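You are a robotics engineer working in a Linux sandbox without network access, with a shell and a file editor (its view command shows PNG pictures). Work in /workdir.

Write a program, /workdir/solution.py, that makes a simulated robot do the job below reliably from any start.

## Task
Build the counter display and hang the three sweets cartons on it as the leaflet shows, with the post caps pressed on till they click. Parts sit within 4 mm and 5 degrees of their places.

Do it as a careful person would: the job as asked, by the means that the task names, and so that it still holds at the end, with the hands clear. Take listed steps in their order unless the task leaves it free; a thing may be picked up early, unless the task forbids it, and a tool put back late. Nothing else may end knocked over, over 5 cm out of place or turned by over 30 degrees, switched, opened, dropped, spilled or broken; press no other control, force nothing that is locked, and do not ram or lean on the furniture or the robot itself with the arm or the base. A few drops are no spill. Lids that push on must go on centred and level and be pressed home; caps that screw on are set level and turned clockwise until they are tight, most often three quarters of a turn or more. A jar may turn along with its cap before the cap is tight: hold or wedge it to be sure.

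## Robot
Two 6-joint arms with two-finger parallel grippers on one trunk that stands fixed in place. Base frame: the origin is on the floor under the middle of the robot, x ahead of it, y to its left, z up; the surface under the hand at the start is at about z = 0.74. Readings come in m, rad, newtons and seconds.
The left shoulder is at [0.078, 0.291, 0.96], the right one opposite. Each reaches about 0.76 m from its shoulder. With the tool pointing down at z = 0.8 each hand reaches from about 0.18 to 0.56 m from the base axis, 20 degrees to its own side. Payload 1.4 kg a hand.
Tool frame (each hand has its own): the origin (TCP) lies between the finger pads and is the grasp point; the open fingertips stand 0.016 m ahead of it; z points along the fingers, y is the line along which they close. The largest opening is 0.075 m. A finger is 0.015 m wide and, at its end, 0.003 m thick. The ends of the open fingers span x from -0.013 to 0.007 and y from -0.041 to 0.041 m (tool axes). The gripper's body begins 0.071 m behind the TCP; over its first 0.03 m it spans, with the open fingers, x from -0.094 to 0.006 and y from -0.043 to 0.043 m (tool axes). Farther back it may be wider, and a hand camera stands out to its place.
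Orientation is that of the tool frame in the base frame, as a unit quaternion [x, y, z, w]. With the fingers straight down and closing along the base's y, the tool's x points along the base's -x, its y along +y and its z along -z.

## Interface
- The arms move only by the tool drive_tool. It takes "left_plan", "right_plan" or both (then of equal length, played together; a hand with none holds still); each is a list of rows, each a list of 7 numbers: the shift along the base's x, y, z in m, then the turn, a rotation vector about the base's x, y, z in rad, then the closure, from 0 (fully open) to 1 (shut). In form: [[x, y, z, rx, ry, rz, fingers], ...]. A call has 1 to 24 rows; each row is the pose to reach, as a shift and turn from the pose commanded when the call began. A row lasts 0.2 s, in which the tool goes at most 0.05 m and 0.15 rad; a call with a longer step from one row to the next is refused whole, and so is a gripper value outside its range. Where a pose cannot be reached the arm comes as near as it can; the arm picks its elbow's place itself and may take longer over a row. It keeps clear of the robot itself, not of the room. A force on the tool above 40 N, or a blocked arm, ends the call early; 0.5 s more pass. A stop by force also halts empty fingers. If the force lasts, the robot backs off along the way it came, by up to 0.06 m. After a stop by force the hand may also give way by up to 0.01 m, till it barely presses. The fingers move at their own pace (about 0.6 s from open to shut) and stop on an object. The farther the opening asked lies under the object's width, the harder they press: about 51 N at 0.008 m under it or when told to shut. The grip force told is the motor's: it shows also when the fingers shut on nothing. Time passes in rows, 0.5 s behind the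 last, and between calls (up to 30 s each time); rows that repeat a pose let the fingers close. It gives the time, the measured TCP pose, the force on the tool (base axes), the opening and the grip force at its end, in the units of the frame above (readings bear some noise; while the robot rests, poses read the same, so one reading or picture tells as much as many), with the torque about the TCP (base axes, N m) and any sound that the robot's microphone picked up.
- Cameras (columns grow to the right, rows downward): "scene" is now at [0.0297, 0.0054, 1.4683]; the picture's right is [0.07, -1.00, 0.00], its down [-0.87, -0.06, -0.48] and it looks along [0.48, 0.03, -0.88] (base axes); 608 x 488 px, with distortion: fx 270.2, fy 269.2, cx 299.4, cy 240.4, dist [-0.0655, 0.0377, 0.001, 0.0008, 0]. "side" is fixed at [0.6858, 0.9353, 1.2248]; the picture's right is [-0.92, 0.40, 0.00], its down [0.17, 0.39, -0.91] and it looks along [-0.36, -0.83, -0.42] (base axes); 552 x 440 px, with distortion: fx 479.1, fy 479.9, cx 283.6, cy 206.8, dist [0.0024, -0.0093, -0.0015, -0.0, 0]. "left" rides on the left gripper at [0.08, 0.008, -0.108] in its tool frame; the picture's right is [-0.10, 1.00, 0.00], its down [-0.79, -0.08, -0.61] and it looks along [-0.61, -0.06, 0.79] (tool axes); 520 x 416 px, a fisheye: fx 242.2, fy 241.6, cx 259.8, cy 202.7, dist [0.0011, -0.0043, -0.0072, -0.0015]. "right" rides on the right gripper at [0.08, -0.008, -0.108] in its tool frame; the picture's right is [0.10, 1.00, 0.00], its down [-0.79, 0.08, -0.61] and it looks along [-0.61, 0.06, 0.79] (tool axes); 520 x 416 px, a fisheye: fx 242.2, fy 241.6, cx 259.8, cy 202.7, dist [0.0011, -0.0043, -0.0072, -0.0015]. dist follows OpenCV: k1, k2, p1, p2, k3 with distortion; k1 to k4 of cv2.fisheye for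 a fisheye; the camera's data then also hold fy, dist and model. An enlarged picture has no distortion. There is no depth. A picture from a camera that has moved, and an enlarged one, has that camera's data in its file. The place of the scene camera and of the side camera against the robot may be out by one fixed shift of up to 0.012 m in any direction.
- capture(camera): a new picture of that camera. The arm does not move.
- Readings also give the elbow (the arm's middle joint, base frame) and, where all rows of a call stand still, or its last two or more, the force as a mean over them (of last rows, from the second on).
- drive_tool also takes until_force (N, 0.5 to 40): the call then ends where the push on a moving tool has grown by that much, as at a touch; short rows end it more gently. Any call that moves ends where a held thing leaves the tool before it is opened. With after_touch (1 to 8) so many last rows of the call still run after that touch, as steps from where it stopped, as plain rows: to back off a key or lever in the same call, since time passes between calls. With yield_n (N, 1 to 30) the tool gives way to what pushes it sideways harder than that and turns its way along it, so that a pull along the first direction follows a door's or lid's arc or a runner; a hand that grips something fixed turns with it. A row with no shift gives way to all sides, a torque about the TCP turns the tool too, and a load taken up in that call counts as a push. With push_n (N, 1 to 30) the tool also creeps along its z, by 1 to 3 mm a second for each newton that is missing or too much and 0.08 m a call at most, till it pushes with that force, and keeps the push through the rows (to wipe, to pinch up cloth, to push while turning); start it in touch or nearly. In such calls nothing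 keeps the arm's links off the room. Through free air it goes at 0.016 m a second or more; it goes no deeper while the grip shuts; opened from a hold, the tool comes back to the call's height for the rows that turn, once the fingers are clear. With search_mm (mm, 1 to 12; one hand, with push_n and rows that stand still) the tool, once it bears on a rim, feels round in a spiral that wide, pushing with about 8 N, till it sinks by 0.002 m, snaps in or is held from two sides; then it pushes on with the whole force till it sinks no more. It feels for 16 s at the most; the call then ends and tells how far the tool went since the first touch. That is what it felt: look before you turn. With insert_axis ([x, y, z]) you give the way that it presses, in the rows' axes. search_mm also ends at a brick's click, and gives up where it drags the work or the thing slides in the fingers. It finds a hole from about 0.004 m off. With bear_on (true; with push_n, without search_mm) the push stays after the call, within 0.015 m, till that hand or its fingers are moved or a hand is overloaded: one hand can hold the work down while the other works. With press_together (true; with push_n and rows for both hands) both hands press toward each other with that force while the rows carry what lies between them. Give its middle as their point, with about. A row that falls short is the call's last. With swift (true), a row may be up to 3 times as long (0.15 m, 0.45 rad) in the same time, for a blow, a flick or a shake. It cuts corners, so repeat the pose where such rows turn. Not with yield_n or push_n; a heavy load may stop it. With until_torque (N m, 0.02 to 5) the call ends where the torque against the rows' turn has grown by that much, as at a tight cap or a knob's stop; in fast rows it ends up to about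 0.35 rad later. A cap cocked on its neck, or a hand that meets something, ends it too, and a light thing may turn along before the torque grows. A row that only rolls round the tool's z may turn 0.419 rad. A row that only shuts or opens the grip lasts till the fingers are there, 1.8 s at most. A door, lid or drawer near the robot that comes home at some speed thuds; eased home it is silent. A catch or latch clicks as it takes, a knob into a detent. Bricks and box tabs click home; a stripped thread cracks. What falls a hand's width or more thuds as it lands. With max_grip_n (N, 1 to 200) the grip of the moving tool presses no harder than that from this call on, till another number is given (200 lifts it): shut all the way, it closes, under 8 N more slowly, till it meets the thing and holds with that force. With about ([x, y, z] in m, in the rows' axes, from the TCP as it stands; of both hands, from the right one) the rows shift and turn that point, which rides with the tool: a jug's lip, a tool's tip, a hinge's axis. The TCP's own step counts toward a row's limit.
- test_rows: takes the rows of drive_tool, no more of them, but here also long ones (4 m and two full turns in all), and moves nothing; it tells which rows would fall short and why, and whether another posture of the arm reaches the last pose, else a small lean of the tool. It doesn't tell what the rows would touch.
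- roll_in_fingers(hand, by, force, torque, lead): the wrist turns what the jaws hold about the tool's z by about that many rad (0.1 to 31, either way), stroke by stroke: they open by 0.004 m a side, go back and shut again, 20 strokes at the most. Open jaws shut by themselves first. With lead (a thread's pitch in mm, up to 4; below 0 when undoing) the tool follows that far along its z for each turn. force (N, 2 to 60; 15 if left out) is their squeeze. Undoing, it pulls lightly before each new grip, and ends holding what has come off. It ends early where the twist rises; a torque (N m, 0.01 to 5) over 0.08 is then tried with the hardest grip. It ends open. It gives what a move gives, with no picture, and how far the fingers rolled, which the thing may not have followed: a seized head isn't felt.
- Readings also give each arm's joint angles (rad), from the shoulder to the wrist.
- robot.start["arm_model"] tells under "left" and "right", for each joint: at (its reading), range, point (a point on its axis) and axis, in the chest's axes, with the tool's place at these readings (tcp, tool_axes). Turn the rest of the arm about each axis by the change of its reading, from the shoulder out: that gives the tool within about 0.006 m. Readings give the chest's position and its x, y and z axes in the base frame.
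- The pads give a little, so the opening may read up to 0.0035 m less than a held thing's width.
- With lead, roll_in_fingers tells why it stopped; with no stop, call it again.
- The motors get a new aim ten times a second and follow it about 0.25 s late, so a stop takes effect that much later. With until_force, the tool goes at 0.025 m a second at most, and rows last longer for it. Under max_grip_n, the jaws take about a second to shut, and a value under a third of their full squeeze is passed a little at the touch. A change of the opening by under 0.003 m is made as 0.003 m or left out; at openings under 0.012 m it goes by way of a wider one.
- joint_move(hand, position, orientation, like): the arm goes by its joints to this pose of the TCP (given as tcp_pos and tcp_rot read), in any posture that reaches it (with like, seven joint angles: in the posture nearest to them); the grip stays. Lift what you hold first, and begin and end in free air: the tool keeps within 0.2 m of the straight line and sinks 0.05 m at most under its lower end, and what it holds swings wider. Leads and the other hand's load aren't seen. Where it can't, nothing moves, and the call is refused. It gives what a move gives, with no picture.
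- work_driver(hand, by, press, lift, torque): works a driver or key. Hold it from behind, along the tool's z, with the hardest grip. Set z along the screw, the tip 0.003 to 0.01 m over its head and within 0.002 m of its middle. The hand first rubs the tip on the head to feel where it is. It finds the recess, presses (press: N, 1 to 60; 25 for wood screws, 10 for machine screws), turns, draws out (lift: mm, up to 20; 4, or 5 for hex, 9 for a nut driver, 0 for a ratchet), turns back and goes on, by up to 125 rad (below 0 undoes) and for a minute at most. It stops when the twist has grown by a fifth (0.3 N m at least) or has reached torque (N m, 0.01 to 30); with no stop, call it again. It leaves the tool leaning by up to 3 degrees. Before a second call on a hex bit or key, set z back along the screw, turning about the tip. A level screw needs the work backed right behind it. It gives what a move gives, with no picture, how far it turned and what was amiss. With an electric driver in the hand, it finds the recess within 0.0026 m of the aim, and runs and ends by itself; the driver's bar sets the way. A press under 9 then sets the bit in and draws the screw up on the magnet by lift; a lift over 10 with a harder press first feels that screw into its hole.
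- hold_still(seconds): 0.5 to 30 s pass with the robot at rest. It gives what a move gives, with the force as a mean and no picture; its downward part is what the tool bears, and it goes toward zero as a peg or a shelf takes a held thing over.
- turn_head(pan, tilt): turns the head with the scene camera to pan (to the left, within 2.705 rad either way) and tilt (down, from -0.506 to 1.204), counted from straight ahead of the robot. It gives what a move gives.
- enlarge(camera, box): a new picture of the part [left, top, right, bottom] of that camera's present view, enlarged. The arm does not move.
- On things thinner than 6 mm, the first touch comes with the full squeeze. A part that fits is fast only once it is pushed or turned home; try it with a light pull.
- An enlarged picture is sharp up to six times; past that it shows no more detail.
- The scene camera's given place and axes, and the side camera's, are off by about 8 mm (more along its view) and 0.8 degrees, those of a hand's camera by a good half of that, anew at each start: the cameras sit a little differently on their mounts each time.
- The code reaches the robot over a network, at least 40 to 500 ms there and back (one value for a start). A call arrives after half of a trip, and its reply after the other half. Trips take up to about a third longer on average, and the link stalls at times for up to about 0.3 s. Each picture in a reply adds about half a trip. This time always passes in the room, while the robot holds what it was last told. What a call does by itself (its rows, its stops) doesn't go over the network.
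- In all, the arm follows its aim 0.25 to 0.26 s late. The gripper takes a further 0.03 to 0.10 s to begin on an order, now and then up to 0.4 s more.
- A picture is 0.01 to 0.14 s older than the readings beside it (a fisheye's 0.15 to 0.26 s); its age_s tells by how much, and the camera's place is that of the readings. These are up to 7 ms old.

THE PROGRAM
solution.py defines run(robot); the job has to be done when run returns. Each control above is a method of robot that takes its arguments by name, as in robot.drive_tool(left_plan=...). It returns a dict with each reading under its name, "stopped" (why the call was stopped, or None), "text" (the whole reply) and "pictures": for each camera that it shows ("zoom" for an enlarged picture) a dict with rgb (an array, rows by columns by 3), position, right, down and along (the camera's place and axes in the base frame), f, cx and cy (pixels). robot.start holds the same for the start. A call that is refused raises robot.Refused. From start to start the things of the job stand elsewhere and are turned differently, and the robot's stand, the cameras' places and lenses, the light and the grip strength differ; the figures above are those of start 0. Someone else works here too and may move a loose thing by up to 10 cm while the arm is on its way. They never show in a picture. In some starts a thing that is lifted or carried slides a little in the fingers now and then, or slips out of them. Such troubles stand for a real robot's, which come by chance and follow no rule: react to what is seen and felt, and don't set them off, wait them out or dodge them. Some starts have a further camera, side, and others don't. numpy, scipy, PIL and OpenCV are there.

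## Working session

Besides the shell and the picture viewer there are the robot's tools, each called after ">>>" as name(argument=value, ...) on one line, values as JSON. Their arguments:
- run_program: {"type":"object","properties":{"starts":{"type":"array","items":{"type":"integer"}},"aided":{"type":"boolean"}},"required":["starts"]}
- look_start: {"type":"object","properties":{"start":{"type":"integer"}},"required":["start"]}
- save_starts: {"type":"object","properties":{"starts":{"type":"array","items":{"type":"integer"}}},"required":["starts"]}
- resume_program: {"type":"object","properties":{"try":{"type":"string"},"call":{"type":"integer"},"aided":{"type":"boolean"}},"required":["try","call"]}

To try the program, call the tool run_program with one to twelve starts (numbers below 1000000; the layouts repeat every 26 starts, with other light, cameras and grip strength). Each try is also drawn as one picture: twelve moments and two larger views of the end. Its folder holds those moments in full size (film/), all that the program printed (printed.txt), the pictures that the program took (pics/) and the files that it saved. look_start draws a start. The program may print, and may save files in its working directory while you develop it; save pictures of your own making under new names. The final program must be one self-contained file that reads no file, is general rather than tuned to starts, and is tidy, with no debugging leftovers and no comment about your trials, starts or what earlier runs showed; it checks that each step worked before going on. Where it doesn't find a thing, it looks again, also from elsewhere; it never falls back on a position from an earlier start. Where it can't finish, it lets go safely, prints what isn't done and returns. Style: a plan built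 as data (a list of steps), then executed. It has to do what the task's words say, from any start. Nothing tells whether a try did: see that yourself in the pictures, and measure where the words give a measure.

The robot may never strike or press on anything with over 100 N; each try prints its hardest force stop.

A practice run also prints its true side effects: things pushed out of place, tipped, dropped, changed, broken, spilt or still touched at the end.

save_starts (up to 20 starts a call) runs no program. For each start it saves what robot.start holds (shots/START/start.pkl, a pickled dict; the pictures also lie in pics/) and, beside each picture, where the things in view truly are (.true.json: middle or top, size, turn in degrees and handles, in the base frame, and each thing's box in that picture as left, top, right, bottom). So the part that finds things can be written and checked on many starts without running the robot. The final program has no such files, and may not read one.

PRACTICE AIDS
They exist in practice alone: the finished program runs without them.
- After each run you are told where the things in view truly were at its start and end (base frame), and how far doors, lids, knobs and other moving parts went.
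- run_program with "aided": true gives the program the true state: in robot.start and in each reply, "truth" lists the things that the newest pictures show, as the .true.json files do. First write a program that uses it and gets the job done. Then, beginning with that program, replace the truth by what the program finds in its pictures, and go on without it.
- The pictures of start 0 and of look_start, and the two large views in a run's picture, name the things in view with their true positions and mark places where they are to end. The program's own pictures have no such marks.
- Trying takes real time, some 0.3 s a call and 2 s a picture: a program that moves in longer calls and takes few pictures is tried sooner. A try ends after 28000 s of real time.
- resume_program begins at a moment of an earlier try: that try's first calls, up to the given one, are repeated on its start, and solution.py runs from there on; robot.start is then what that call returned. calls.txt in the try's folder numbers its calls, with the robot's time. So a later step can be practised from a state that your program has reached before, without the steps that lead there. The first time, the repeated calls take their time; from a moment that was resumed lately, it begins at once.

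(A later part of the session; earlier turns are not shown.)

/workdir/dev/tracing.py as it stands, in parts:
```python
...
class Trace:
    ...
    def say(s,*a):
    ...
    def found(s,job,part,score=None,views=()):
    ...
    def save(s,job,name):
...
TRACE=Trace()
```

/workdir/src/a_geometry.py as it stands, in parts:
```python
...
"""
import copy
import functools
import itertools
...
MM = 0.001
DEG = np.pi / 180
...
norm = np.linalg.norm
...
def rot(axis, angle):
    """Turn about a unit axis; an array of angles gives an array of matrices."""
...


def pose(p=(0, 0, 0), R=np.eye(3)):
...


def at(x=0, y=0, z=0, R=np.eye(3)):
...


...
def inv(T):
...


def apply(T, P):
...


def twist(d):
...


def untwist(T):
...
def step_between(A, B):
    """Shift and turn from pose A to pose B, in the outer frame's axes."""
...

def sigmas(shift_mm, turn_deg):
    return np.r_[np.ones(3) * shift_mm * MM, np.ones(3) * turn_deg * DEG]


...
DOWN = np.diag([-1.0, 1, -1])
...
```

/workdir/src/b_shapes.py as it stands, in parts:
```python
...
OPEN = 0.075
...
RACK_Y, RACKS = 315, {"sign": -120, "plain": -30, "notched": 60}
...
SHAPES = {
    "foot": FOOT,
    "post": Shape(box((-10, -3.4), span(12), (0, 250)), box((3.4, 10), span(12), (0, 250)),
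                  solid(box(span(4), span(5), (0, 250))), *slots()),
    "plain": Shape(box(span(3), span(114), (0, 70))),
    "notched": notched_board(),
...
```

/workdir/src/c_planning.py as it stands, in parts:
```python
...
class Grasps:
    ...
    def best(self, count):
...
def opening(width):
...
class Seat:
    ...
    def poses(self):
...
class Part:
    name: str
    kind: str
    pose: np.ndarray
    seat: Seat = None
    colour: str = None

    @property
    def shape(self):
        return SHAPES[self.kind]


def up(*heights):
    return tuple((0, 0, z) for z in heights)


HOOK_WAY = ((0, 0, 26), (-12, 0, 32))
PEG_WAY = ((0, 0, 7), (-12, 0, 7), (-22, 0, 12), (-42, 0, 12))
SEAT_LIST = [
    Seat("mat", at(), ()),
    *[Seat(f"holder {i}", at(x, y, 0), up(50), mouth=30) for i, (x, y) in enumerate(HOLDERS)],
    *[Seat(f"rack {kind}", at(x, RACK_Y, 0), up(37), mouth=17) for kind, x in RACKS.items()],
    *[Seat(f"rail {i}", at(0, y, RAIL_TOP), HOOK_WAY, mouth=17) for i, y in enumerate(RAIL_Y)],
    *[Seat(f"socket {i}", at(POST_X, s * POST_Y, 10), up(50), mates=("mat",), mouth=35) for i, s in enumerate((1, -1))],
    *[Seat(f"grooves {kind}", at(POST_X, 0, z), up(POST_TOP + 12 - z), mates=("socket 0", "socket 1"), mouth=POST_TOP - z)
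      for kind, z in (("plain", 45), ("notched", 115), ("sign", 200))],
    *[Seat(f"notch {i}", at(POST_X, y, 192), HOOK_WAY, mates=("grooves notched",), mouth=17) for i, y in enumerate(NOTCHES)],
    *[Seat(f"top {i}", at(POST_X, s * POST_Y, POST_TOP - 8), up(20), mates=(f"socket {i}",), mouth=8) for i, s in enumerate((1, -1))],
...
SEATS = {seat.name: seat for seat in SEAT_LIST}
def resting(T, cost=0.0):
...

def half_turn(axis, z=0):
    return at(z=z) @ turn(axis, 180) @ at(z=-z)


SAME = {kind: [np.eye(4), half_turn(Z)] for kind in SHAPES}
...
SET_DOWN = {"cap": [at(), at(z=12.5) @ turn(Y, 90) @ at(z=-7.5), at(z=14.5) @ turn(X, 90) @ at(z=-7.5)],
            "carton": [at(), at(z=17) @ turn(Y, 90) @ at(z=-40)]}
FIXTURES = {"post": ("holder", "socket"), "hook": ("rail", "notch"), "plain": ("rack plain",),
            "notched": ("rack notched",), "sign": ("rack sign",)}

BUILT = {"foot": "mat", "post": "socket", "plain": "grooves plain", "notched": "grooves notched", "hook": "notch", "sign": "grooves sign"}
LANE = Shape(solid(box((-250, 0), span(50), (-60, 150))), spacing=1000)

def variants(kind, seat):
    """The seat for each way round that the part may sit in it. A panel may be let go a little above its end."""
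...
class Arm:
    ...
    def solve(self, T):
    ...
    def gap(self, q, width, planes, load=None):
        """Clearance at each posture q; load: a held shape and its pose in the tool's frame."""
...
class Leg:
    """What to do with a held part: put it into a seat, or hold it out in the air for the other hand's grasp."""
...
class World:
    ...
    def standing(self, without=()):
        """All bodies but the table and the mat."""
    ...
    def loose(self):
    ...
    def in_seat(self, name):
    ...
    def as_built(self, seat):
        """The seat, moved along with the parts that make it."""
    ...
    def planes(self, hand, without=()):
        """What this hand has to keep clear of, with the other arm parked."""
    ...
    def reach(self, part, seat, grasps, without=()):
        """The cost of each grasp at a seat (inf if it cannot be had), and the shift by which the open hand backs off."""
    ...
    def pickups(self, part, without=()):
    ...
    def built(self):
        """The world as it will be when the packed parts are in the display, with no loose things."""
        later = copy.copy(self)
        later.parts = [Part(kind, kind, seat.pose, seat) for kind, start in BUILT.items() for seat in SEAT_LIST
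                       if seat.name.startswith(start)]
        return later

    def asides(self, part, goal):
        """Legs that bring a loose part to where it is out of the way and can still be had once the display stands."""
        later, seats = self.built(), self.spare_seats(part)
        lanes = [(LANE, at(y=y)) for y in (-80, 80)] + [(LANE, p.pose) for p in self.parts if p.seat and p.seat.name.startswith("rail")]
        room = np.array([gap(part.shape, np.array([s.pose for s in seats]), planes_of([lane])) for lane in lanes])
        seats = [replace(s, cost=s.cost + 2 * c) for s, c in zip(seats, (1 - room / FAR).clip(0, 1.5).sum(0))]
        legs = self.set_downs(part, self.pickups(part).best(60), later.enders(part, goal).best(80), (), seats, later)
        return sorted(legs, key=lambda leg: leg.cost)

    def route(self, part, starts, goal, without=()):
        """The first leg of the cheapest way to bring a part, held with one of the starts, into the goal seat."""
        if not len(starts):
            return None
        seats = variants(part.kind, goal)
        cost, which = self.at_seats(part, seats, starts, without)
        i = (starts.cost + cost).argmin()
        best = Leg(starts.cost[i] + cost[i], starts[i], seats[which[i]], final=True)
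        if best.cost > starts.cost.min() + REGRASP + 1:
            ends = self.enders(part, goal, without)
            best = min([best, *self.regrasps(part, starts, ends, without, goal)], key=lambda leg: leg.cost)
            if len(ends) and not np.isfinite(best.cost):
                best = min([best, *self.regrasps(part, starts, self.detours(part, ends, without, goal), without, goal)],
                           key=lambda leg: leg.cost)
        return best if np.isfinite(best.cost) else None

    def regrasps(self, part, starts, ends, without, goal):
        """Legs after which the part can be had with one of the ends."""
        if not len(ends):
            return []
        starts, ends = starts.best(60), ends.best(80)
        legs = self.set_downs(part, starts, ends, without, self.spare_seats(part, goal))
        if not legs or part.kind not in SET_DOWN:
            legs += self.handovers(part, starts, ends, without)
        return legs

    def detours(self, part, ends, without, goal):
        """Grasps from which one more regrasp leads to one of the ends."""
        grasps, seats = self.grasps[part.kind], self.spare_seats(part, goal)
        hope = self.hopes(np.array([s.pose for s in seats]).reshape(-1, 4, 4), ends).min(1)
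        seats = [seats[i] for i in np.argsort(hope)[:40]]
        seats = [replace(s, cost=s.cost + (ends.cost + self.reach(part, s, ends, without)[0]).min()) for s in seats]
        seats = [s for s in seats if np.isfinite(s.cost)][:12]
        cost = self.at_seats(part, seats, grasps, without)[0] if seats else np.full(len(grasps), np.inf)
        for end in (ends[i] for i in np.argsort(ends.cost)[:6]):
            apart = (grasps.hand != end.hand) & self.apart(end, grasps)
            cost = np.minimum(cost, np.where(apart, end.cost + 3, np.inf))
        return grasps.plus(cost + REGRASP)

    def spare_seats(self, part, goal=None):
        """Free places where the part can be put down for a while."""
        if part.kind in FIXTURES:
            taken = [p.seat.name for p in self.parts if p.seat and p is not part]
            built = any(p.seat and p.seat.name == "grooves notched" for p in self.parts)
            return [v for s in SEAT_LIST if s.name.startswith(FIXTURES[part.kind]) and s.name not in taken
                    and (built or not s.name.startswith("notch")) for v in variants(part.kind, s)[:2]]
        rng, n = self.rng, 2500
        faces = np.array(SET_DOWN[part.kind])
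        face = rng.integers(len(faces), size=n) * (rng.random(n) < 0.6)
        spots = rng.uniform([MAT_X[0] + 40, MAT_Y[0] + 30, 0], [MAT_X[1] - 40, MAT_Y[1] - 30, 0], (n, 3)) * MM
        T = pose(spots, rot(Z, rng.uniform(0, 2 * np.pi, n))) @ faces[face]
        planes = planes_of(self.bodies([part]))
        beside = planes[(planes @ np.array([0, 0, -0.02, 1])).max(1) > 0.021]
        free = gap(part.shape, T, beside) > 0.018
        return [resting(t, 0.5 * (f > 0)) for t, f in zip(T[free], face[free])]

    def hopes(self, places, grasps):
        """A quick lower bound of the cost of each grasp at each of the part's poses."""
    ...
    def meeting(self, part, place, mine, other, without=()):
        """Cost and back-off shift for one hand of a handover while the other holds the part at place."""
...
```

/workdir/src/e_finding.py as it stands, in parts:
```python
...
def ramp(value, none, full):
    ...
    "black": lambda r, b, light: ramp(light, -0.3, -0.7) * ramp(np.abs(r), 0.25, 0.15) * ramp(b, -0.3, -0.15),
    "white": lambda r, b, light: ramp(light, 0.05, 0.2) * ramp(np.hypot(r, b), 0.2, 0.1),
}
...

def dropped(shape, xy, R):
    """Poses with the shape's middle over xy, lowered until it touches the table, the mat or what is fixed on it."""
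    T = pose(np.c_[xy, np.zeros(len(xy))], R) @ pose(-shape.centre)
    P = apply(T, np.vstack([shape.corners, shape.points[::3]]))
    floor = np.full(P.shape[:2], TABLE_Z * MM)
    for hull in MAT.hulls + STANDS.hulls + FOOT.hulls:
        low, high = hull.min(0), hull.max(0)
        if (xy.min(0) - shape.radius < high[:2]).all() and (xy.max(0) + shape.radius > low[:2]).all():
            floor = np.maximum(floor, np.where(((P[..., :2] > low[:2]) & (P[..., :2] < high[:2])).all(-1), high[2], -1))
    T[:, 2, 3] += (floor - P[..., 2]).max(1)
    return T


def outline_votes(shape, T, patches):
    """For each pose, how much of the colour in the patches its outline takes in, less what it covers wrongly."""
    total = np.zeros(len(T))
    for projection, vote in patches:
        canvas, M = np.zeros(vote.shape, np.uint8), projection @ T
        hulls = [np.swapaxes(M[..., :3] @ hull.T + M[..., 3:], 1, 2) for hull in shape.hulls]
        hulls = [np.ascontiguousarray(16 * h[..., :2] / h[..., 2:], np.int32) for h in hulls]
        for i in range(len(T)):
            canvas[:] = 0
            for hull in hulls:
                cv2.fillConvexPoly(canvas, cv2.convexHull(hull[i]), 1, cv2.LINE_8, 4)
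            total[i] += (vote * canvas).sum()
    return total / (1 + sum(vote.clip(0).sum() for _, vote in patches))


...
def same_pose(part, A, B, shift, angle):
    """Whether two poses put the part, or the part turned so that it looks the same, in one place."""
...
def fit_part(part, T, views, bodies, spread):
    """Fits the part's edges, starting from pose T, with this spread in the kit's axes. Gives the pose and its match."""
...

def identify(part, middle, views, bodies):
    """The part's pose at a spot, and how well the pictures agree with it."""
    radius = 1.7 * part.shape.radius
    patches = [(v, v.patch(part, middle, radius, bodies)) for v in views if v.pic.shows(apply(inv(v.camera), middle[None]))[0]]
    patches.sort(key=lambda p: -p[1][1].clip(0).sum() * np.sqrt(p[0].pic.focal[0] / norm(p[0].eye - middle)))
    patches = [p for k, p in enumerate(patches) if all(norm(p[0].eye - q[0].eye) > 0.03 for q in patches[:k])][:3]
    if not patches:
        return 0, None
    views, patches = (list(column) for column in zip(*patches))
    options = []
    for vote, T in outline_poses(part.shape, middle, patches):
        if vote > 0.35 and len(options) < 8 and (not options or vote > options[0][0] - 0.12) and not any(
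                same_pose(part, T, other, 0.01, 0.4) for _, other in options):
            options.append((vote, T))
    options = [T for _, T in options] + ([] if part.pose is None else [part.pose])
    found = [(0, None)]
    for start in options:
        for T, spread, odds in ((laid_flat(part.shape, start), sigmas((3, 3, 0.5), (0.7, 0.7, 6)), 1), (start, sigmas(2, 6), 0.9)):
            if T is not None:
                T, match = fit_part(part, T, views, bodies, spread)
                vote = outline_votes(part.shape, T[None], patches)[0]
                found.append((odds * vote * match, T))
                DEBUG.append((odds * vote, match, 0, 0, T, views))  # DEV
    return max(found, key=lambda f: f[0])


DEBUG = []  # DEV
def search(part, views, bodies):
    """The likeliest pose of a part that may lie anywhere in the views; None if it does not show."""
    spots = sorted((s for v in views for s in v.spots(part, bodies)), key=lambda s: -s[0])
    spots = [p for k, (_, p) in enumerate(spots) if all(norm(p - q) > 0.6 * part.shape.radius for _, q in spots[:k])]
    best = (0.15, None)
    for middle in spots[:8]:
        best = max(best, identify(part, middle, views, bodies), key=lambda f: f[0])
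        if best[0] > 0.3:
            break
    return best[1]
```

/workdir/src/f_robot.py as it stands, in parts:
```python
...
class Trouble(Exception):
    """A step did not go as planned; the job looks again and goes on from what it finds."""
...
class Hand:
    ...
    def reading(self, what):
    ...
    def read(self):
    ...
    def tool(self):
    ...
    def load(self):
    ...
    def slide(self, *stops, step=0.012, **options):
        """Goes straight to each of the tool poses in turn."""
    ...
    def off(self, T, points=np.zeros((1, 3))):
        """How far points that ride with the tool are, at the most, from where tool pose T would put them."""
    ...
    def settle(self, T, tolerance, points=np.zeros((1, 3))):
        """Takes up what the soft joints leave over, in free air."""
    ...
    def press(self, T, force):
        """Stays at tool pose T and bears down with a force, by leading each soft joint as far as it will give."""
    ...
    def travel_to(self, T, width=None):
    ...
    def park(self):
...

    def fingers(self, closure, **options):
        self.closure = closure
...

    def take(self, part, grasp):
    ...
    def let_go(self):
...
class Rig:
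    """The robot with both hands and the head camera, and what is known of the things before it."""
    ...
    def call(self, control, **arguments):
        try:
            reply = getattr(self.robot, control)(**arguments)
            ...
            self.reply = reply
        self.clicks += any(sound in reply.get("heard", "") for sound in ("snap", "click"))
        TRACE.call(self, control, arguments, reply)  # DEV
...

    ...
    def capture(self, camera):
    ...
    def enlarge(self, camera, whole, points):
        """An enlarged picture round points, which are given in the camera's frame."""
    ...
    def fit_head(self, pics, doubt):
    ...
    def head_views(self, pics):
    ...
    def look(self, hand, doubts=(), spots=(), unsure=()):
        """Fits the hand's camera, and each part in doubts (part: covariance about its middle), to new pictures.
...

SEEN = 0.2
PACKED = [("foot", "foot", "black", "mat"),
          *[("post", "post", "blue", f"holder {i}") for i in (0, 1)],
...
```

View /tmp/a.png

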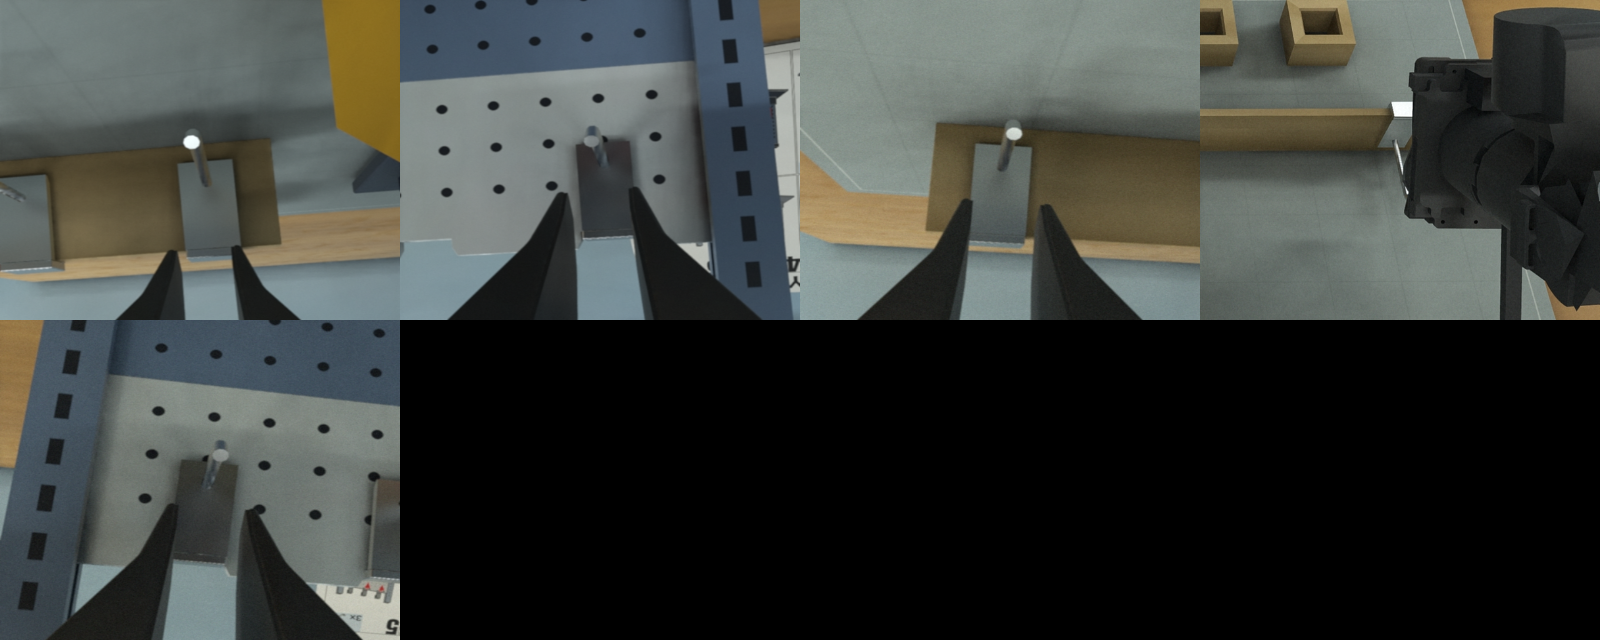

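```bash
cd /workdir; python3 - <<'E'
p='src/f_robot.py';s=open(p).read()
s=s.replace('''any(sound in reply.get("heard", "") for sound in ("snap", "click"))''','''any(sound in str(reply.get("heard")) for sound in ("snap", "click"))''')
open(p,'w').write(s)
p='src/c_planning.py';s=open(p).read()
s=s.replace('''    colour: str = None

    @property
    def shape(self):
        return SHAPES[self.kind]
''','''    colour: str = None
    last_pose: np.ndarray = None

    @property
    def shape(self):
        return SHAPES[self.kind]

    @property
    def middle(self):
        return apply(self.pose, self.shape.centre)

    def lay(self, T, seat=None):
        self.pose, self.seat = T, seat or resting(T)

    def lose(self):
        self.last_pose, self.pose, self.seat = self.pose, None, None
''')
s=s.replace('''        if part.kind in FIXTURES:
            taken = [p.seat.name for p in self.parts if p.seat and p is not part]
            built = any(p.seat and p.seat.name == "grooves notched" for p in self.parts)
            return [v for s in SEAT_LIST if s.name.startswith(FIXTURES[part.kind]) and s.name not in taken
                    and (built or not s.name.startswith("notch")) for v in variants(part.kind, s)[:2]]
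        rng, n = self.rng, 2500
        faces = np.array(SET_DOWN[part.kind])
        face = rng.integers(len(faces), size=n) * (rng.random(n) < 0.6)
''','''        if part.kind not in SET_DOWN:
            return [v for s in self.free_seats(part) if not s.name.startswith("grooves") for v in variants(part.kind, s)[:2]]
        return self.free_spots(part, np.array(SET_DOWN[part.kind]))

    def free_seats(self, part):
        """The seats for parts of this kind that are complete and hold no other part."""
        return [s for s in SEAT_LIST if s.name.startswith(TAKES[part.kind]) and self.in_seat(s.name) in (None, part)
                and len(self.mates(s)) == len(s.mates)]

    def free_spots(self, part, faces, n=2500):
        """Clear places on the mat for the part, lying as one of the faces say; the first is preferred."""
        rng = self.rng
        face = rng.integers(len(faces), size=n) * (rng.random(n) < 0.6)
''')
s=s.replace("def spare_seats(self, part, goal=None):","def spare_seats(self, part):").replace("self.spare_seats(part, goal)","self.spare_seats(part)")
s=s.replace("self.regrasps(part, starts, ends, without, goal)","self.regrasps(part, starts, ends, without)")
s=s.replace("self.regrasps(part, starts, self.detours(part, ends, without, goal), without, goal)","self.regrasps(part, starts, self.detours(part, ends, without), without)")
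s=s.replace("def regrasps(self, part, starts, ends, without, goal):","def regrasps(self, part, starts, ends, without):").replace("def detours(self, part, ends, without, goal):","def detours(self, part, ends, without):")
a=s.index("FIXTURES = {");b=s.index("BUILT = {")
s=s[:a]+'''TAKES = {"foot": ("mat",), "post": ("holder", "socket"), "hook": ("rail", "notch"), "cap": ("top",), "carton": ("peg",),
         **{kind: (f"rack {kind}", f"grooves {kind}") for kind in RACKS}}
'''+s[b:]
s=s.replace('''BUILT = {"foot": "mat", "post": "socket", "plain": "grooves plain", "notched": "grooves notched", "hook": "notch", "sign": "grooves sign"}
''','')
s=s.replace('''        later.parts = [Part(kind, kind, seat.pose, seat) for kind, start in BUILT.items() for seat in SEAT_LIST
                       if seat.name.startswith(start)]''','''        later.parts = [Part(kind, kind, seat.pose, seat) for kind, names in TAKES.items() for seat in SEAT_LIST
                       if seat.name.startswith(names[-1]) and kind not in SET_DOWN]''')
s=s.replace('''        return sorted(legs, key=lambda leg: leg.cost)
''','''        return sorted(legs, key=lambda leg: leg.cost)

    def riddance(self, part, grasp):
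        """The nearest way to be rid of a held part: into a spare seat, or else onto the mat as it is turned now."""
        as_held = dropped(part.shape, np.array([[-0.12, 0]]), part.pose[:3, :3])
        as_held[:, :2, 3] -= (-0.12, 0)
        for seats in (self.spare_seats(part), self.free_spots(part, as_held)):
            hope = self.hopes(np.array([s.pose for s in seats]).reshape(-1, 4, 4), grasp[None])[:, 0] + [s.cost for s in seats]
            for k in np.argsort(hope)[:min(np.isfinite(hope).sum(), 60)]:
                if np.isfinite(self.reach(part, seats[k], grasp[None])[0][0]):
                    return Leg(0, grasp, seats[k])
''')
f=open('src/e_finding.py').read()
a=f.index("def dropped");b=f.index("def outline_votes")
s=s.replace("def half_turn(",f[a:b]+"def half_turn(");f=f[:a]+f[b:]
open(p,'w').write(s)
f=f.replace('''def identify(part, middle, views, bodies):
    """The part's pose at a spot, and how well the pictures agree with it."""
    radius = 1.7 * part.shape.radius
''','''def best_views(part, middle, views, bodies):
    """Up to three views from different places that show most of the part's colour at a spot, and their patches."""
    radius = 1.7 * part.shape.radius
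''').replace('''    if not patches:
        return 0, None
    views, patches = (list(column) for column in zip(*patches))
''','''    return [v for v, _ in patches], [p for _, p in patches]


def confirm(part, T, views, bodies):
    """How well the pictures agree with the part being at about pose T, and its pose there."""
    views, patches = best_views(part, apply(T, part.shape.centre), views, bodies)
    if not views:
        return 0, None
    T, match = fit_part(part, T, views, bodies, sigmas(2.5, 2))
    DEBUG.append((outline_votes(part.shape, T[None], patches)[0], match, 0, 0, T, views))  # DEV
    return match * (0.7 if part.colour == "metal" else outline_votes(part.shape, T[None], patches)[0]), T


def identify(part, middle, views, bodies):
    """How well the pictures agree with the part lying at a spot, and its pose there."""
    views, patches = best_views(part, middle, views, bodies)
    if not views:
        return 0, None
''')
f=f.replace('''    """The likeliest pose of a part that may lie anywhere in the views; None if it does not show."""''','''    """How well the pictures agree with the likeliest pose of a part that may lie anywhere, and that pose."""''')
f=f.replace("best = (0.15, None)","best = (0, None)").replace("    return best[1]","    return best")
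f=f.replace('''    "white":''','''    "metal": lambda r, b, light: ramp(light, 0.1, 0.3) * ramp(np.hypot(r, b), 0.25, 0.15),
    "white":''')
open('src/e_finding.py','w').write(f)
E
cat > src/g_job.py <<'E'
from f_robot import *  # DEV


# ---------------------------------------------------------------- keeping track of the parts

# Left-hand tool poses in the base frame (mm, then lean, heading and roll in degrees); the right hand's are mirrored.
LOOKOUTS = [(300, 250, 1000, 0, 0, 0), (350, 200, 970, 20, -50, 20), (330, 120, 980, 10, 40, -50), (380, 280, 960, 5, -20, -70)]
FOUND = 0.15


def ball(middle, radius):
    return middle + radius * np.vstack([np.zeros(3), np.eye(3), -np.eye(3)])


def nearest_same(part, T, like):
    """Pose T, turned so that the part looks the same and comes nearest to the pose like."""
    return max((T @ same for same in SAME[part.kind]), key=lambda S: np.trace(S[:3, :3].T @ like[:3, :3]))


def doubt(part, frame, spread):
    """Covariance of a part's pose about its middle, from the spread of its shifts and turns in a frame of its own."""
    middle = inv(frame) @ pose(part.shape.centre)
    J = untwist(inv(middle) @ twist(1e-5 * np.eye(6)) @ middle).T / 1e-5 * spread
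    return J @ J.T


def in_fingers(hand):
    return doubt(hand.part, hand.grasp.tool, sigmas((4, 1, 4), (1.2, 5, 1.2)))


def in_place(part):
    """How a part may sit in its fixture or in the display."""
    shift, angle = {"foot": (0.7, 0.15), "post": (0.7, 0.7), "hook": (1.5, 1.5), "cap": (1.5, 2), "carton": (4, 4)}.get(part.kind, (1.5, 1))
    return doubt(part, np.eye(4), sigmas(shift, angle))


class Eyes:
    """Finds the parts and measures where they are."""

    def __init__(self, rig):
        self.rig, self.world, self.hands = rig, rig.world, rig.hands

    def lookout(self, hand, k):
        x, y, z, lean, heading, roll = LOOKOUTS[k]
        side = hand.arm.side
        T = inv(self.world.kit) @ at(x, side * y, z, rot(Z, side * heading * DEG) @ rot(Y, -lean * DEG) @ rot(Z, side * roll * DEG) @ DOWN)
        if hand.arm.gap(hand.arm.solve(T)[None], OPEN, self.world.planes(hand.index))[0] < 0.02:
            return []
        hand.travel_to(T)
        return self.rig.look(hand)[1]

    def survey(self):
        """Finds the head's place and the loose things, and learns each arm's errors."""
        tiles = self.rig.tiles()
        self.rig.fit_head(tiles, sigmas(3, 0.5))
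        views = self.rig.head_views(tiles)
        self.locate_lost(views)
        for hand in self.hands:
            views += [view for k in range(len(LOOKOUTS)) for view in self.lookout(hand, k)]
            hand.park()
        for part in self.world.loose():
            self.recognise(part, views)
        self.locate_lost(views)

    def lost(self):
        return [p for p in self.world.parts if p.pose is None]

    def locate_lost(self, views):
        """Looks for each lost part in the seats of its kind, and lying anywhere."""
        for part in self.lost():
            bodies = self.world.standing()
            seats = self.world.free_seats(part)
            options = [(*confirm(part, self.world.as_built(seat).pose, views, bodies), seat) for seat in seats]
            if not any(score > 2 * FOUND for score, _, _ in options):
                options.append((*search(part, views, bodies), None))
            score, T, seat = max(options, key=lambda option: option[0])
            if score > FOUND:
                part.lay(T, seat)
            TRACE.found(self, part)  # DEV

    def recognise(self, part, views):
        """Finds a loose part anew near where it was; if it is not there, it counts as lost."""
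        score, T = identify(part, part.middle, views, self.world.standing([part]))
        if score > FOUND:
            part.lay(nearest_same(part, T, part.pose))
        else:
            part.lose()
        TRACE.found(self, part, score, views)  # DEV

    def gone(self, part, view):
        """Whether a view shows bare ground where a loose part should be."""
        patch = view.patch(part, part.middle, 1.7 * part.shape.radius, self.world.standing([part]))
        return part.colour != "metal" and outline_votes(part.shape, part.pose[None], [patch])[0] < -0.2

    def glance(self):
        """Looks whether the loose things are still where they were, and finds those that are not."""
        view, = self.rig.head_views([self.rig.capture("scene")])
        moved = [part for part in self.world.loose() if self.gone(part, view)]
        for part in moved:
            TRACE.say("gone", part.name)  # DEV
            part.lose()
        if moved:
            self.find_lost()

    def find_lost(self):
        """Searches from the head, then from the free hands."""
        for hand in self.hands:
            hand.park()
        views = self.rig.head_views(self.rig.tiles())
        for part in self.world.loose():
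            if any(self.gone(part, view) for view in views):
                self.recognise(part, views)
        self.locate_lost(views)
        for hand in self.hands if not any(hand.part for hand in self.hands) else ():
            for k in range(len(LOOKOUTS)):
                if self.lost():
                    views += self.lookout(hand, k)
                    self.locate_lost(views)
            hand.park()

    def measure(self, hand, part, point):
        """Looks closely at a part that the hand is about to take at point, or has just left."""
        if part.seat.name == "table":
            self.recognise(part, self.rig.look(hand, spots=[ball(part.middle, min(part.shape.radius * 1.4, 0.1))], unsure=[part])[1])
        elif not any(self.rig.look(hand, {part: wide * in_place(part)}, [ball(point, 0.04)])[0][part] > SURE for wide in (1, 16)):
            part.lose()
        if part.pose is None:
            raise Trouble(f"the {part.name} is not where it was")

    def check_hold(self, hand, seat=None):
        """Measures how the part sits in the fingers, and where the parts stand that make the seat."""
        part, mates = hand.part, self.world.mates(seat) if seat else []
        mine, spots = apply(part.pose, part.shape.points), []
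        for mate in mates:
            theirs = apply(mate.pose, mate.shape.points)
            apart = norm(mine[:, None] - theirs, axis=2)
            close = apart < apart.min() + 0.022
            spots.append(np.vstack([mine[close.any(1)], theirs[close.any(0)]]))
        for wide, enough in ((1, 0.42), (10, SURE)):
            doubts = {part: wide * in_fingers(hand), **{mate: in_place(mate) for mate in mates}}
            if self.rig.look(hand, doubts, spots or [mine[::7]])[0][part] > enough:
                return
        raise Trouble(f"the {part.name} is not to be made out in the {hand.name} hand")


# ---------------------------------------------------------------- handling the parts

# Shifts (mm) with which one try after another aims at a seat.
NUDGES = [(0, 0), (0, 0), (0, 0.8), (0, -0.8), (0.8, 0), (-0.8, 0), (1, 1), (-1, -1)]


class Handler:
    """Picks parts up, passes them from hand to hand and puts them into seats."""

    def __init__(self, rig, eyes):
        self.rig, self.eyes, self.world, self.hands = rig, eyes, rig.world, rig.hands

    def holder(self, part):
        return next((hand for hand in self.hands if hand.part is part), None)

    def close_in(self, hand, part, grasp, back):
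        """From the stand-off to the grasp; shuts the fingers."""
        T = part.pose @ grasp.tool
        hand.aim = hand.read
        stopped = hand.slide(T @ pose(0.8 * back), T, until_force=12)
        if not stopped and hand.off(T) < 5 * MM:
            hand.settle(T, 1.3 * MM)
            if hand.take(part, grasp):
                return
        hand.slide(T @ pose(back))
        raise Trouble(f"the {hand.name} hand did not get hold of the {part.name}")

    def pick(self, hand, part, grasp):
        """Takes a part out of its seat, unless a close look shows that it lies otherwise than the grasp needs."""
        self.hands[1 - hand.index].park()
        back = self.world.reach(part, replace(part.seat, pose=part.pose), grasp[None])[1][0]
        expected = part.pose
        hand.travel_to(part.pose @ grasp.tool @ pose(back), opening(grasp.width))
        self.eyes.measure(hand, part, apply(part.pose, grasp.tool[:3, 3]))
        seat = replace(part.seat, pose=part.pose)
        if same_pose(part, expected, part.pose, 2 * MM, 2.5 * DEG) or (
                same_pose(part, expected, part.pose, 8 * MM, 12 * DEG) and np.isfinite(self.world.reach(part, seat, grasp[None])[0][0])):
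            self.close_in(hand, part, grasp, back)
            hand.slide(*[T @ grasp.tool for T in seat.poses()[1:]])
            self.eyes.check_hold(hand)

    def hand_over(self, giver, leg):
        part, taker = giver.part, self.hands[1 - giver.index]
        taker.park()
        giver.travel_to(leg.seat.pose @ giver.grasp.tool)
        self.eyes.check_hold(giver)
        back = self.world.meeting(part, leg.seat.pose, leg.taker, leg.grasp)[1]
        away = self.world.meeting(part, leg.seat.pose, leg.grasp, leg.taker)[1]
        taker.travel_to(part.pose @ leg.taker.tool @ pose(back), opening(leg.taker.width))
        spots = [ball(apply(part.pose, leg.taker.tool[:3, 3]), 0.05)]
        if self.rig.look(taker, {part: doubt(part, pose(part.shape.centre), sigmas(3, 2.5))}, spots)[0][part] < SURE:
            raise Trouble(f"the {taker.name} hand does not see the {part.name}")
        self.close_in(taker, part, leg.taker, back)
        giver.let_go()
        giver.slide(giver.tool @ pose(away))
        giver.park()
        self.eyes.check_hold(taker)

    def line_up(self, hand, seat, nudge):
        """Brings the held part to the start of its way into a seat. Gives the tool's poses along that way."""
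        for _ in range(3):
            self.eyes.check_hold(hand, seat)
            way = [at(*nudge) @ T @ hand.grasp.tool for T in self.world.as_built(seat).poses()[::-1]]
            corners = apply(inv(hand.grasp.tool), hand.part.shape.corners)
            heights = corners @ way[0][2, :3]
            near = hand.off(way[0], corners) < 7 * MM
            hand.settle(way[0], (1.2 if seat.mouth else 3) * MM, corners[heights < heights.min() + 0.02])
            if near:
                break
        return way

    def enter(self, hand, seat, way):
        """Takes the part along the way into the seat, feeling lightly at the rim first. Tells whether it went in."""
        def above():
            return (hand.tool - way[-1])[2, 3] / MM

        if seat.mouth:
            hand.slide(*way[1:-1], at(z=max(seat.mouth - 12, -1)) @ way[-1], step=0.008)
            TRACE.say("probe", round(seat.mouth - above(), 1))  # DEV
            if above() > seat.mouth - min(5, seat.mouth / 2.5):
                return False
        elif len(way) > 2:
            if hand.slide(*way[1:-1], until_force=6) or hand.off(way[-2]) > 6 * MM:
                return False
            hand.settle(way[-2], 1.3 * MM)
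        if seat.name.startswith("top"):
            return self.press_on(hand, way[-1])
        stopped = hand.slide(way[-1], until_force=10)
        for force in (2, 5):
            if not stopped and above() > 2:
                hand.press(way[-1], force)
        TRACE.say("entered", round(above(), 1))  # DEV
        return above() < 3

    def press_on(self, hand, T):
        """Presses a cap straight down, harder and harder, till it clicks."""
        clicks = self.rig.clicks
        for force in (7, 13, 17, 21, 25, 29, 33):
            hand.press(T, force)
            TRACE.say("cap", force, (1000 * step_between(T, hand.tool)).round(1), hand.reading("force"))  # DEV
            if self.rig.clicks > clicks or hand.off(T) > 0.016:
                break
        hand.press(T, 0)
        return self.rig.clicks > clicks

    def put(self, hand, leg):
        """Brings the held part into a seat, lets go, backs off and looks at it."""
        part, seat = hand.part, leg.seat
        back = self.world.reach(part, seat, leg.grasp[None])[1][0]
        self.hands[1 - hand.index].park()
        hand.travel_to(self.world.as_built(seat).poses()[-1] @ hand.grasp.tool)
        for nudge in NUDGES:
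            way = self.line_up(hand, seat, nudge)
            if self.enter(hand, seat, way):
                break
            hand.slide(*way[-2::-1])
        else:
            raise Trouble(f"the {part.name} does not go into place")
        hand.let_go()
        seat = SEATS.get(seat.name, seat)
        part.lay(nearest_same(part, self.world.as_built(seat).pose, seat.pose), seat)
        point = hand.tool[:3, 3]
        hand.slide(hand.tool @ pose(back), step=0.008)
        self.eyes.measure(hand, part, point)

    def route(self, part, goal, without=()):
        hand = self.holder(part)
        return self.world.route(part, hand.grasp[None] if hand else self.world.pickups(part, without), goal, without)

    def bring(self, part, goal, leg=None):
        """Takes a part to the goal seat, by way of other seats or the other hand where one grasp will not do."""
        for _ in range(12):
            hand = self.holder(part)
            if not leg or hand and not (hand.index == leg.grasp.hand
                                        and same_pose(part, inv(hand.grasp.tool), inv(leg.grasp.tool), 2 * MM, 3 * DEG)):
                leg = self.route(part, goal)
            TRACE.leg(self, part, leg)  # DEV
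            if leg is None:
                raise Trouble(f"no way to bring the {part.name} there")
            if not hand:
                self.pick(self.hands[leg.grasp.hand], part, leg.grasp)
                leg = leg if self.holder(part) else None
            elif leg.taker is not None:
                self.hand_over(hand, leg)
            else:
                self.put(hand, leg)
                if leg.final:
                    return
                leg = None
        raise Trouble(f"the {part.name} does not get any nearer")

    def get_rid(self, hand):
        """Puts down whatever the hand holds, wherever it can."""
        if hand.part and (leg := self.world.riddance(hand.part, hand.grasp)):
            self.put(hand, leg)


# ---------------------------------------------------------------- the job

@dataclass(frozen=True)
class Step:
    words: str
    kind: str
    goal: str
    colour: str = None

    def takes(self, part):
        return part.kind == self.kind and self.colour in (None, part.colour)


PLAN = [
    Step("the left post into the foot", "post", "socket 0"),
    Step("the right post into the foot", "post", "socket 1"),
    Step("the plain pegboard into the grooves", "plain", "grooves plain"),
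    Step("the notched pegboard into the grooves", "notched", "grooves notched"),
    Step("the left hook into its notch", "hook", "notch 0"),
    Step("the middle hook into its notch", "hook", "notch 1"),
    Step("the right hook into its notch", "hook", "notch 2"),
    Step("the sign into the grooves", "sign", "grooves sign"),
    Step("the left cap onto its post", "cap", "top 0"),
    Step("the right cap onto its post", "cap", "top 1"),
    Step("the red carton onto the left hook", "carton", "peg 0", "red"),
    Step("the yellow carton onto the middle hook", "carton", "peg 1", "yellow"),
    Step("the pink carton onto the right hook", "carton", "peg 2", "pink"),
]
MOST_SETBACKS = 8


class Job:
    def __init__(self, robot, plan):
        self.plan = plan
        self.rig = Rig(robot)
        self.world, self.hands = self.rig.world, self.rig.hands
        self.eyes = Eyes(self.rig)
        self.handler = Handler(self.rig, self.eyes)
        self.world.parts += [Part(f"{step.colour} carton", "carton", None, None, step.colour) for step in plan if step.colour]
        self.world.parts += [Part("cap", "cap", None, None, "black") for step in plan if step.kind == "cap"]

    def done(self, step):
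        part = self.world.in_seat(step.goal)
        return part is not None and step.takes(part)

    def undone(self):
        return [step for step in self.plan if not self.done(step)]

    def sits_well(self, part):
        TRACE.say("sits", part.name, (step_between(self.world.as_built(part.seat).pose @ pose(part.shape.centre), nearest_same(part, part.pose, part.seat.pose) @ pose(part.shape.centre)) / sigmas(1, 1)).round(1))  # DEV
        return same_pose(part, self.world.as_built(part.seat).pose, part.pose, 3.5 * MM, 4.5 * DEG)

    def goal_of(self, part):
        steps = [step for step in self.plan if step.takes(part)]
        return SEATS[min(steps, key=lambda step: norm(SEATS[step.goal].pose[:3, 3] - part.middle)).goal]

    def put_aside(self, part, helps=lambda: True):
        """Moves a loose part to a better place, one at which helps() holds."""
        T, seat = part.pose, part.seat
        for leg in self.world.asides(part, self.goal_of(part)):
            part.lay(leg.seat.pose)
            good = helps()
            part.lay(T, seat)
            if good:
                self.handler.bring(part, leg.seat, replace(leg, final=True))
                return True
        return False

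    def clear_behind(self):
        """Moves the loose things that the display would shut in."""
        later = self.world.built()
        for part in self.world.loose():
            if part.kind in SET_DOWN and part.middle[0] > -0.06 and len(later.pickups(part)) < min(10, len(self.world.pickups(part))):
                TRACE.say("behind", part.name)  # DEV
                self.put_aside(part)

    def clear_way(self, part, goal):
        """Moves a loose thing that stands in the way of a part."""
        others = [p for p in self.world.loose() if p is not part and p.kind in SET_DOWN]
        others.sort(key=lambda p: min(norm(p.middle - part.middle), norm(p.middle - goal.pose[:3, 3])))
        for count in (1, 2, 3):
            for group in itertools.combinations(others[:5 - count // 2], count):
                if self.handler.route(part, goal, group):
                    for blocker in group:
                        TRACE.say("blocker", blocker.name)  # DEV
                        if self.put_aside(blocker, lambda: self.handler.route(part, goal, [p for p in group if p is not blocker])):
                            return
        raise Trouble(f"there is no way to get at the {part.name}")

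    def candidates(self, step):
        """The parts that could be used for a step, the handiest first."""
        spare = [p for p in self.world.parts if step.takes(p) and not any(
            self.done(other) and self.world.in_seat(other.goal) is p for other in self.plan)]
        if any(p.pose is None for p in spare):
            self.eyes.find_lost()
        spare = [p for p in spare if p.pose is not None]
        if not spare:
            raise Trouble(f"no {step.kind} is to be found")
        return sorted(spare, key=lambda p: (self.handler.holder(p) is None, -p.middle[1]))

    def do(self, step):
        goal = SEATS[step.goal]
        for hand in self.hands:
            if hand.part and not step.takes(hand.part):
                self.handler.get_rid(hand)
        self.eyes.glance()
        if step.kind in ("post", "plain") and not any(hand.part for hand in self.hands):
            self.clear_behind()
        parts = self.candidates(step)
        if self.done(step):
            return
        for part in parts:
            if leg := self.handler.route(part, goal):
                self.handler.bring(part, goal, leg)
                for _ in range(2):
                    if part.kind != "cap" and not self.sits_well(part):
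                        self.handler.bring(part, goal)
                return
            if hand := self.handler.holder(part):
                self.handler.get_rid(hand)
                raise Trouble(f"the {part.name} has to be taken anew")
        self.clear_way(parts[0], goal)

    def inspect(self):
        """Looks the finished display over from the head, with the hands out of the way."""
        for hand in self.hands:
            hand.park()
        views = self.rig.head_views([self.rig.enlarge("scene", self.rig.head_picture, apply(inv(self.rig.head), ball(at(z=140)[:3, 3], 0.15)))])
        for part in [self.world.in_seat(step.goal) for step in self.plan if step.kind == "carton"]:
            score = confirm(part, part.pose, views, self.world.standing([part]))[0]
            TRACE.found(self, part)  # DEV
            if score < FOUND:
                part.lose()
                raise Trouble(f"the {part.name} no longer hangs on its hook")

    def recover(self):
        """Gets the free hands clear, and finds what has been lost."""
        for hand in self.hands:
            hand.withdraw()
        if self.eyes.lost():
            self.eyes.find_lost()

    def execute(self):
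        """Does the first step that is still to do, again and again, and gives up after too many setbacks on one."""
        setbacks = collections.Counter()
        chores = [self.eyes.survey]
        while max(setbacks.values(), default=0) < MOST_SETBACKS:
            step = next(iter(self.undone()), None)
            self.world.whim = 0.5 * setbacks[step]
            try:
                if chores:
                    chores.pop()()
                elif step:
                    TRACE.save(self, str(self.plan.index(step)))  # DEV
                    setbacks[step] += 0.5
                    self.do(step)
                else:
                    return self.inspect()
            except Trouble as trouble:
                print(f"Setback: {trouble}.")
                TRACE.say("TROUBLE", trouble)  # DEV
                setbacks[step] += 0.5
                chores.append(self.recover)

    def leave(self):
        """Puts down what is held and takes the hands away."""
        for hand in self.hands:
            for action in (lambda: self.handler.get_rid(hand), hand.withdraw):
                with contextlib.suppress(Trouble):
                    action()


def run(robot):
    try:
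        job = Job(robot, PLAN)
    except Trouble as trouble:
        return print(f"Nothing is done: {trouble}.")
    job.execute()
    job.leave()
    for step in job.undone():
        print(f"Not done: {step.words}.")
E
python3 - <<'E'
p='/workdir/src/f_robot.py';s=open(p).read()
s=s.replace('''    def fingers(self''','''    def withdraw(self):
        """Parks an empty hand; if there is no free way, it first draws back and up a little, feeling its way."""
        for shift in (0.03, 0.03, 0):
            try:
                return self.park()
            except Trouble:
                if not shift:
                    raise
                self.aim = self.read
                self.slide(pose(shift * Z) @ self.tool @ pose(-shift * Z), until_force=8)

    def fingers(self''')
s=s.replace("SEEN = 0.2\n","SURE = 0.3      # the share of a part's edges that must show for it to count as seen\n").replace("> SEEN","> SURE")
open(p,'w').write(s)
p='/workdir/src/a_geometry.py';s=open(p).read()
s=s.replace("import copy\n","import collections\nimport contextlib\nimport copy\n").replace("def sigmas(shift_mm, turn_deg):\n    return np.r_[np.ones(3) * shift_mm * MM, np.ones(3) * turn_deg * DEG]","def sigmas(shift_mm, turn_deg):\n    return np.r_[np.ones(3) * shift_mm * MM, np.ones(3) * turn_deg * DEG]")
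open(p,'w').write(s)
E
cat > dev/main_dev.py <<'E'
import sys; sys.path[:0]=['/workdir/src','/workdir/dev']
from g_job import *
E
cat > dev/main_resume.py <<'E'
import sys; sys.path[:0]=['/workdir/src','/workdir/dev']
from g_job import *
def run(robot):
    path,last=open('/workdir/dev/resume.txt').read().split()
    job=TRACE.load(robot,'/workdir/runs/'+path);job.eyes.survey=lambda:None
    job.plan=PLAN[:int(last)];job.execute();job.leave()
E
grep -n "def lose" -A3 src/c_planning.py; python3 -c "
import sys;sys.path[:0]=['src','dev']
import g_job"
```

```text
117:    def lose(self):
118-        self.last_pose, self.pose, self.seat = self.pose, None, None
119-
120-
```

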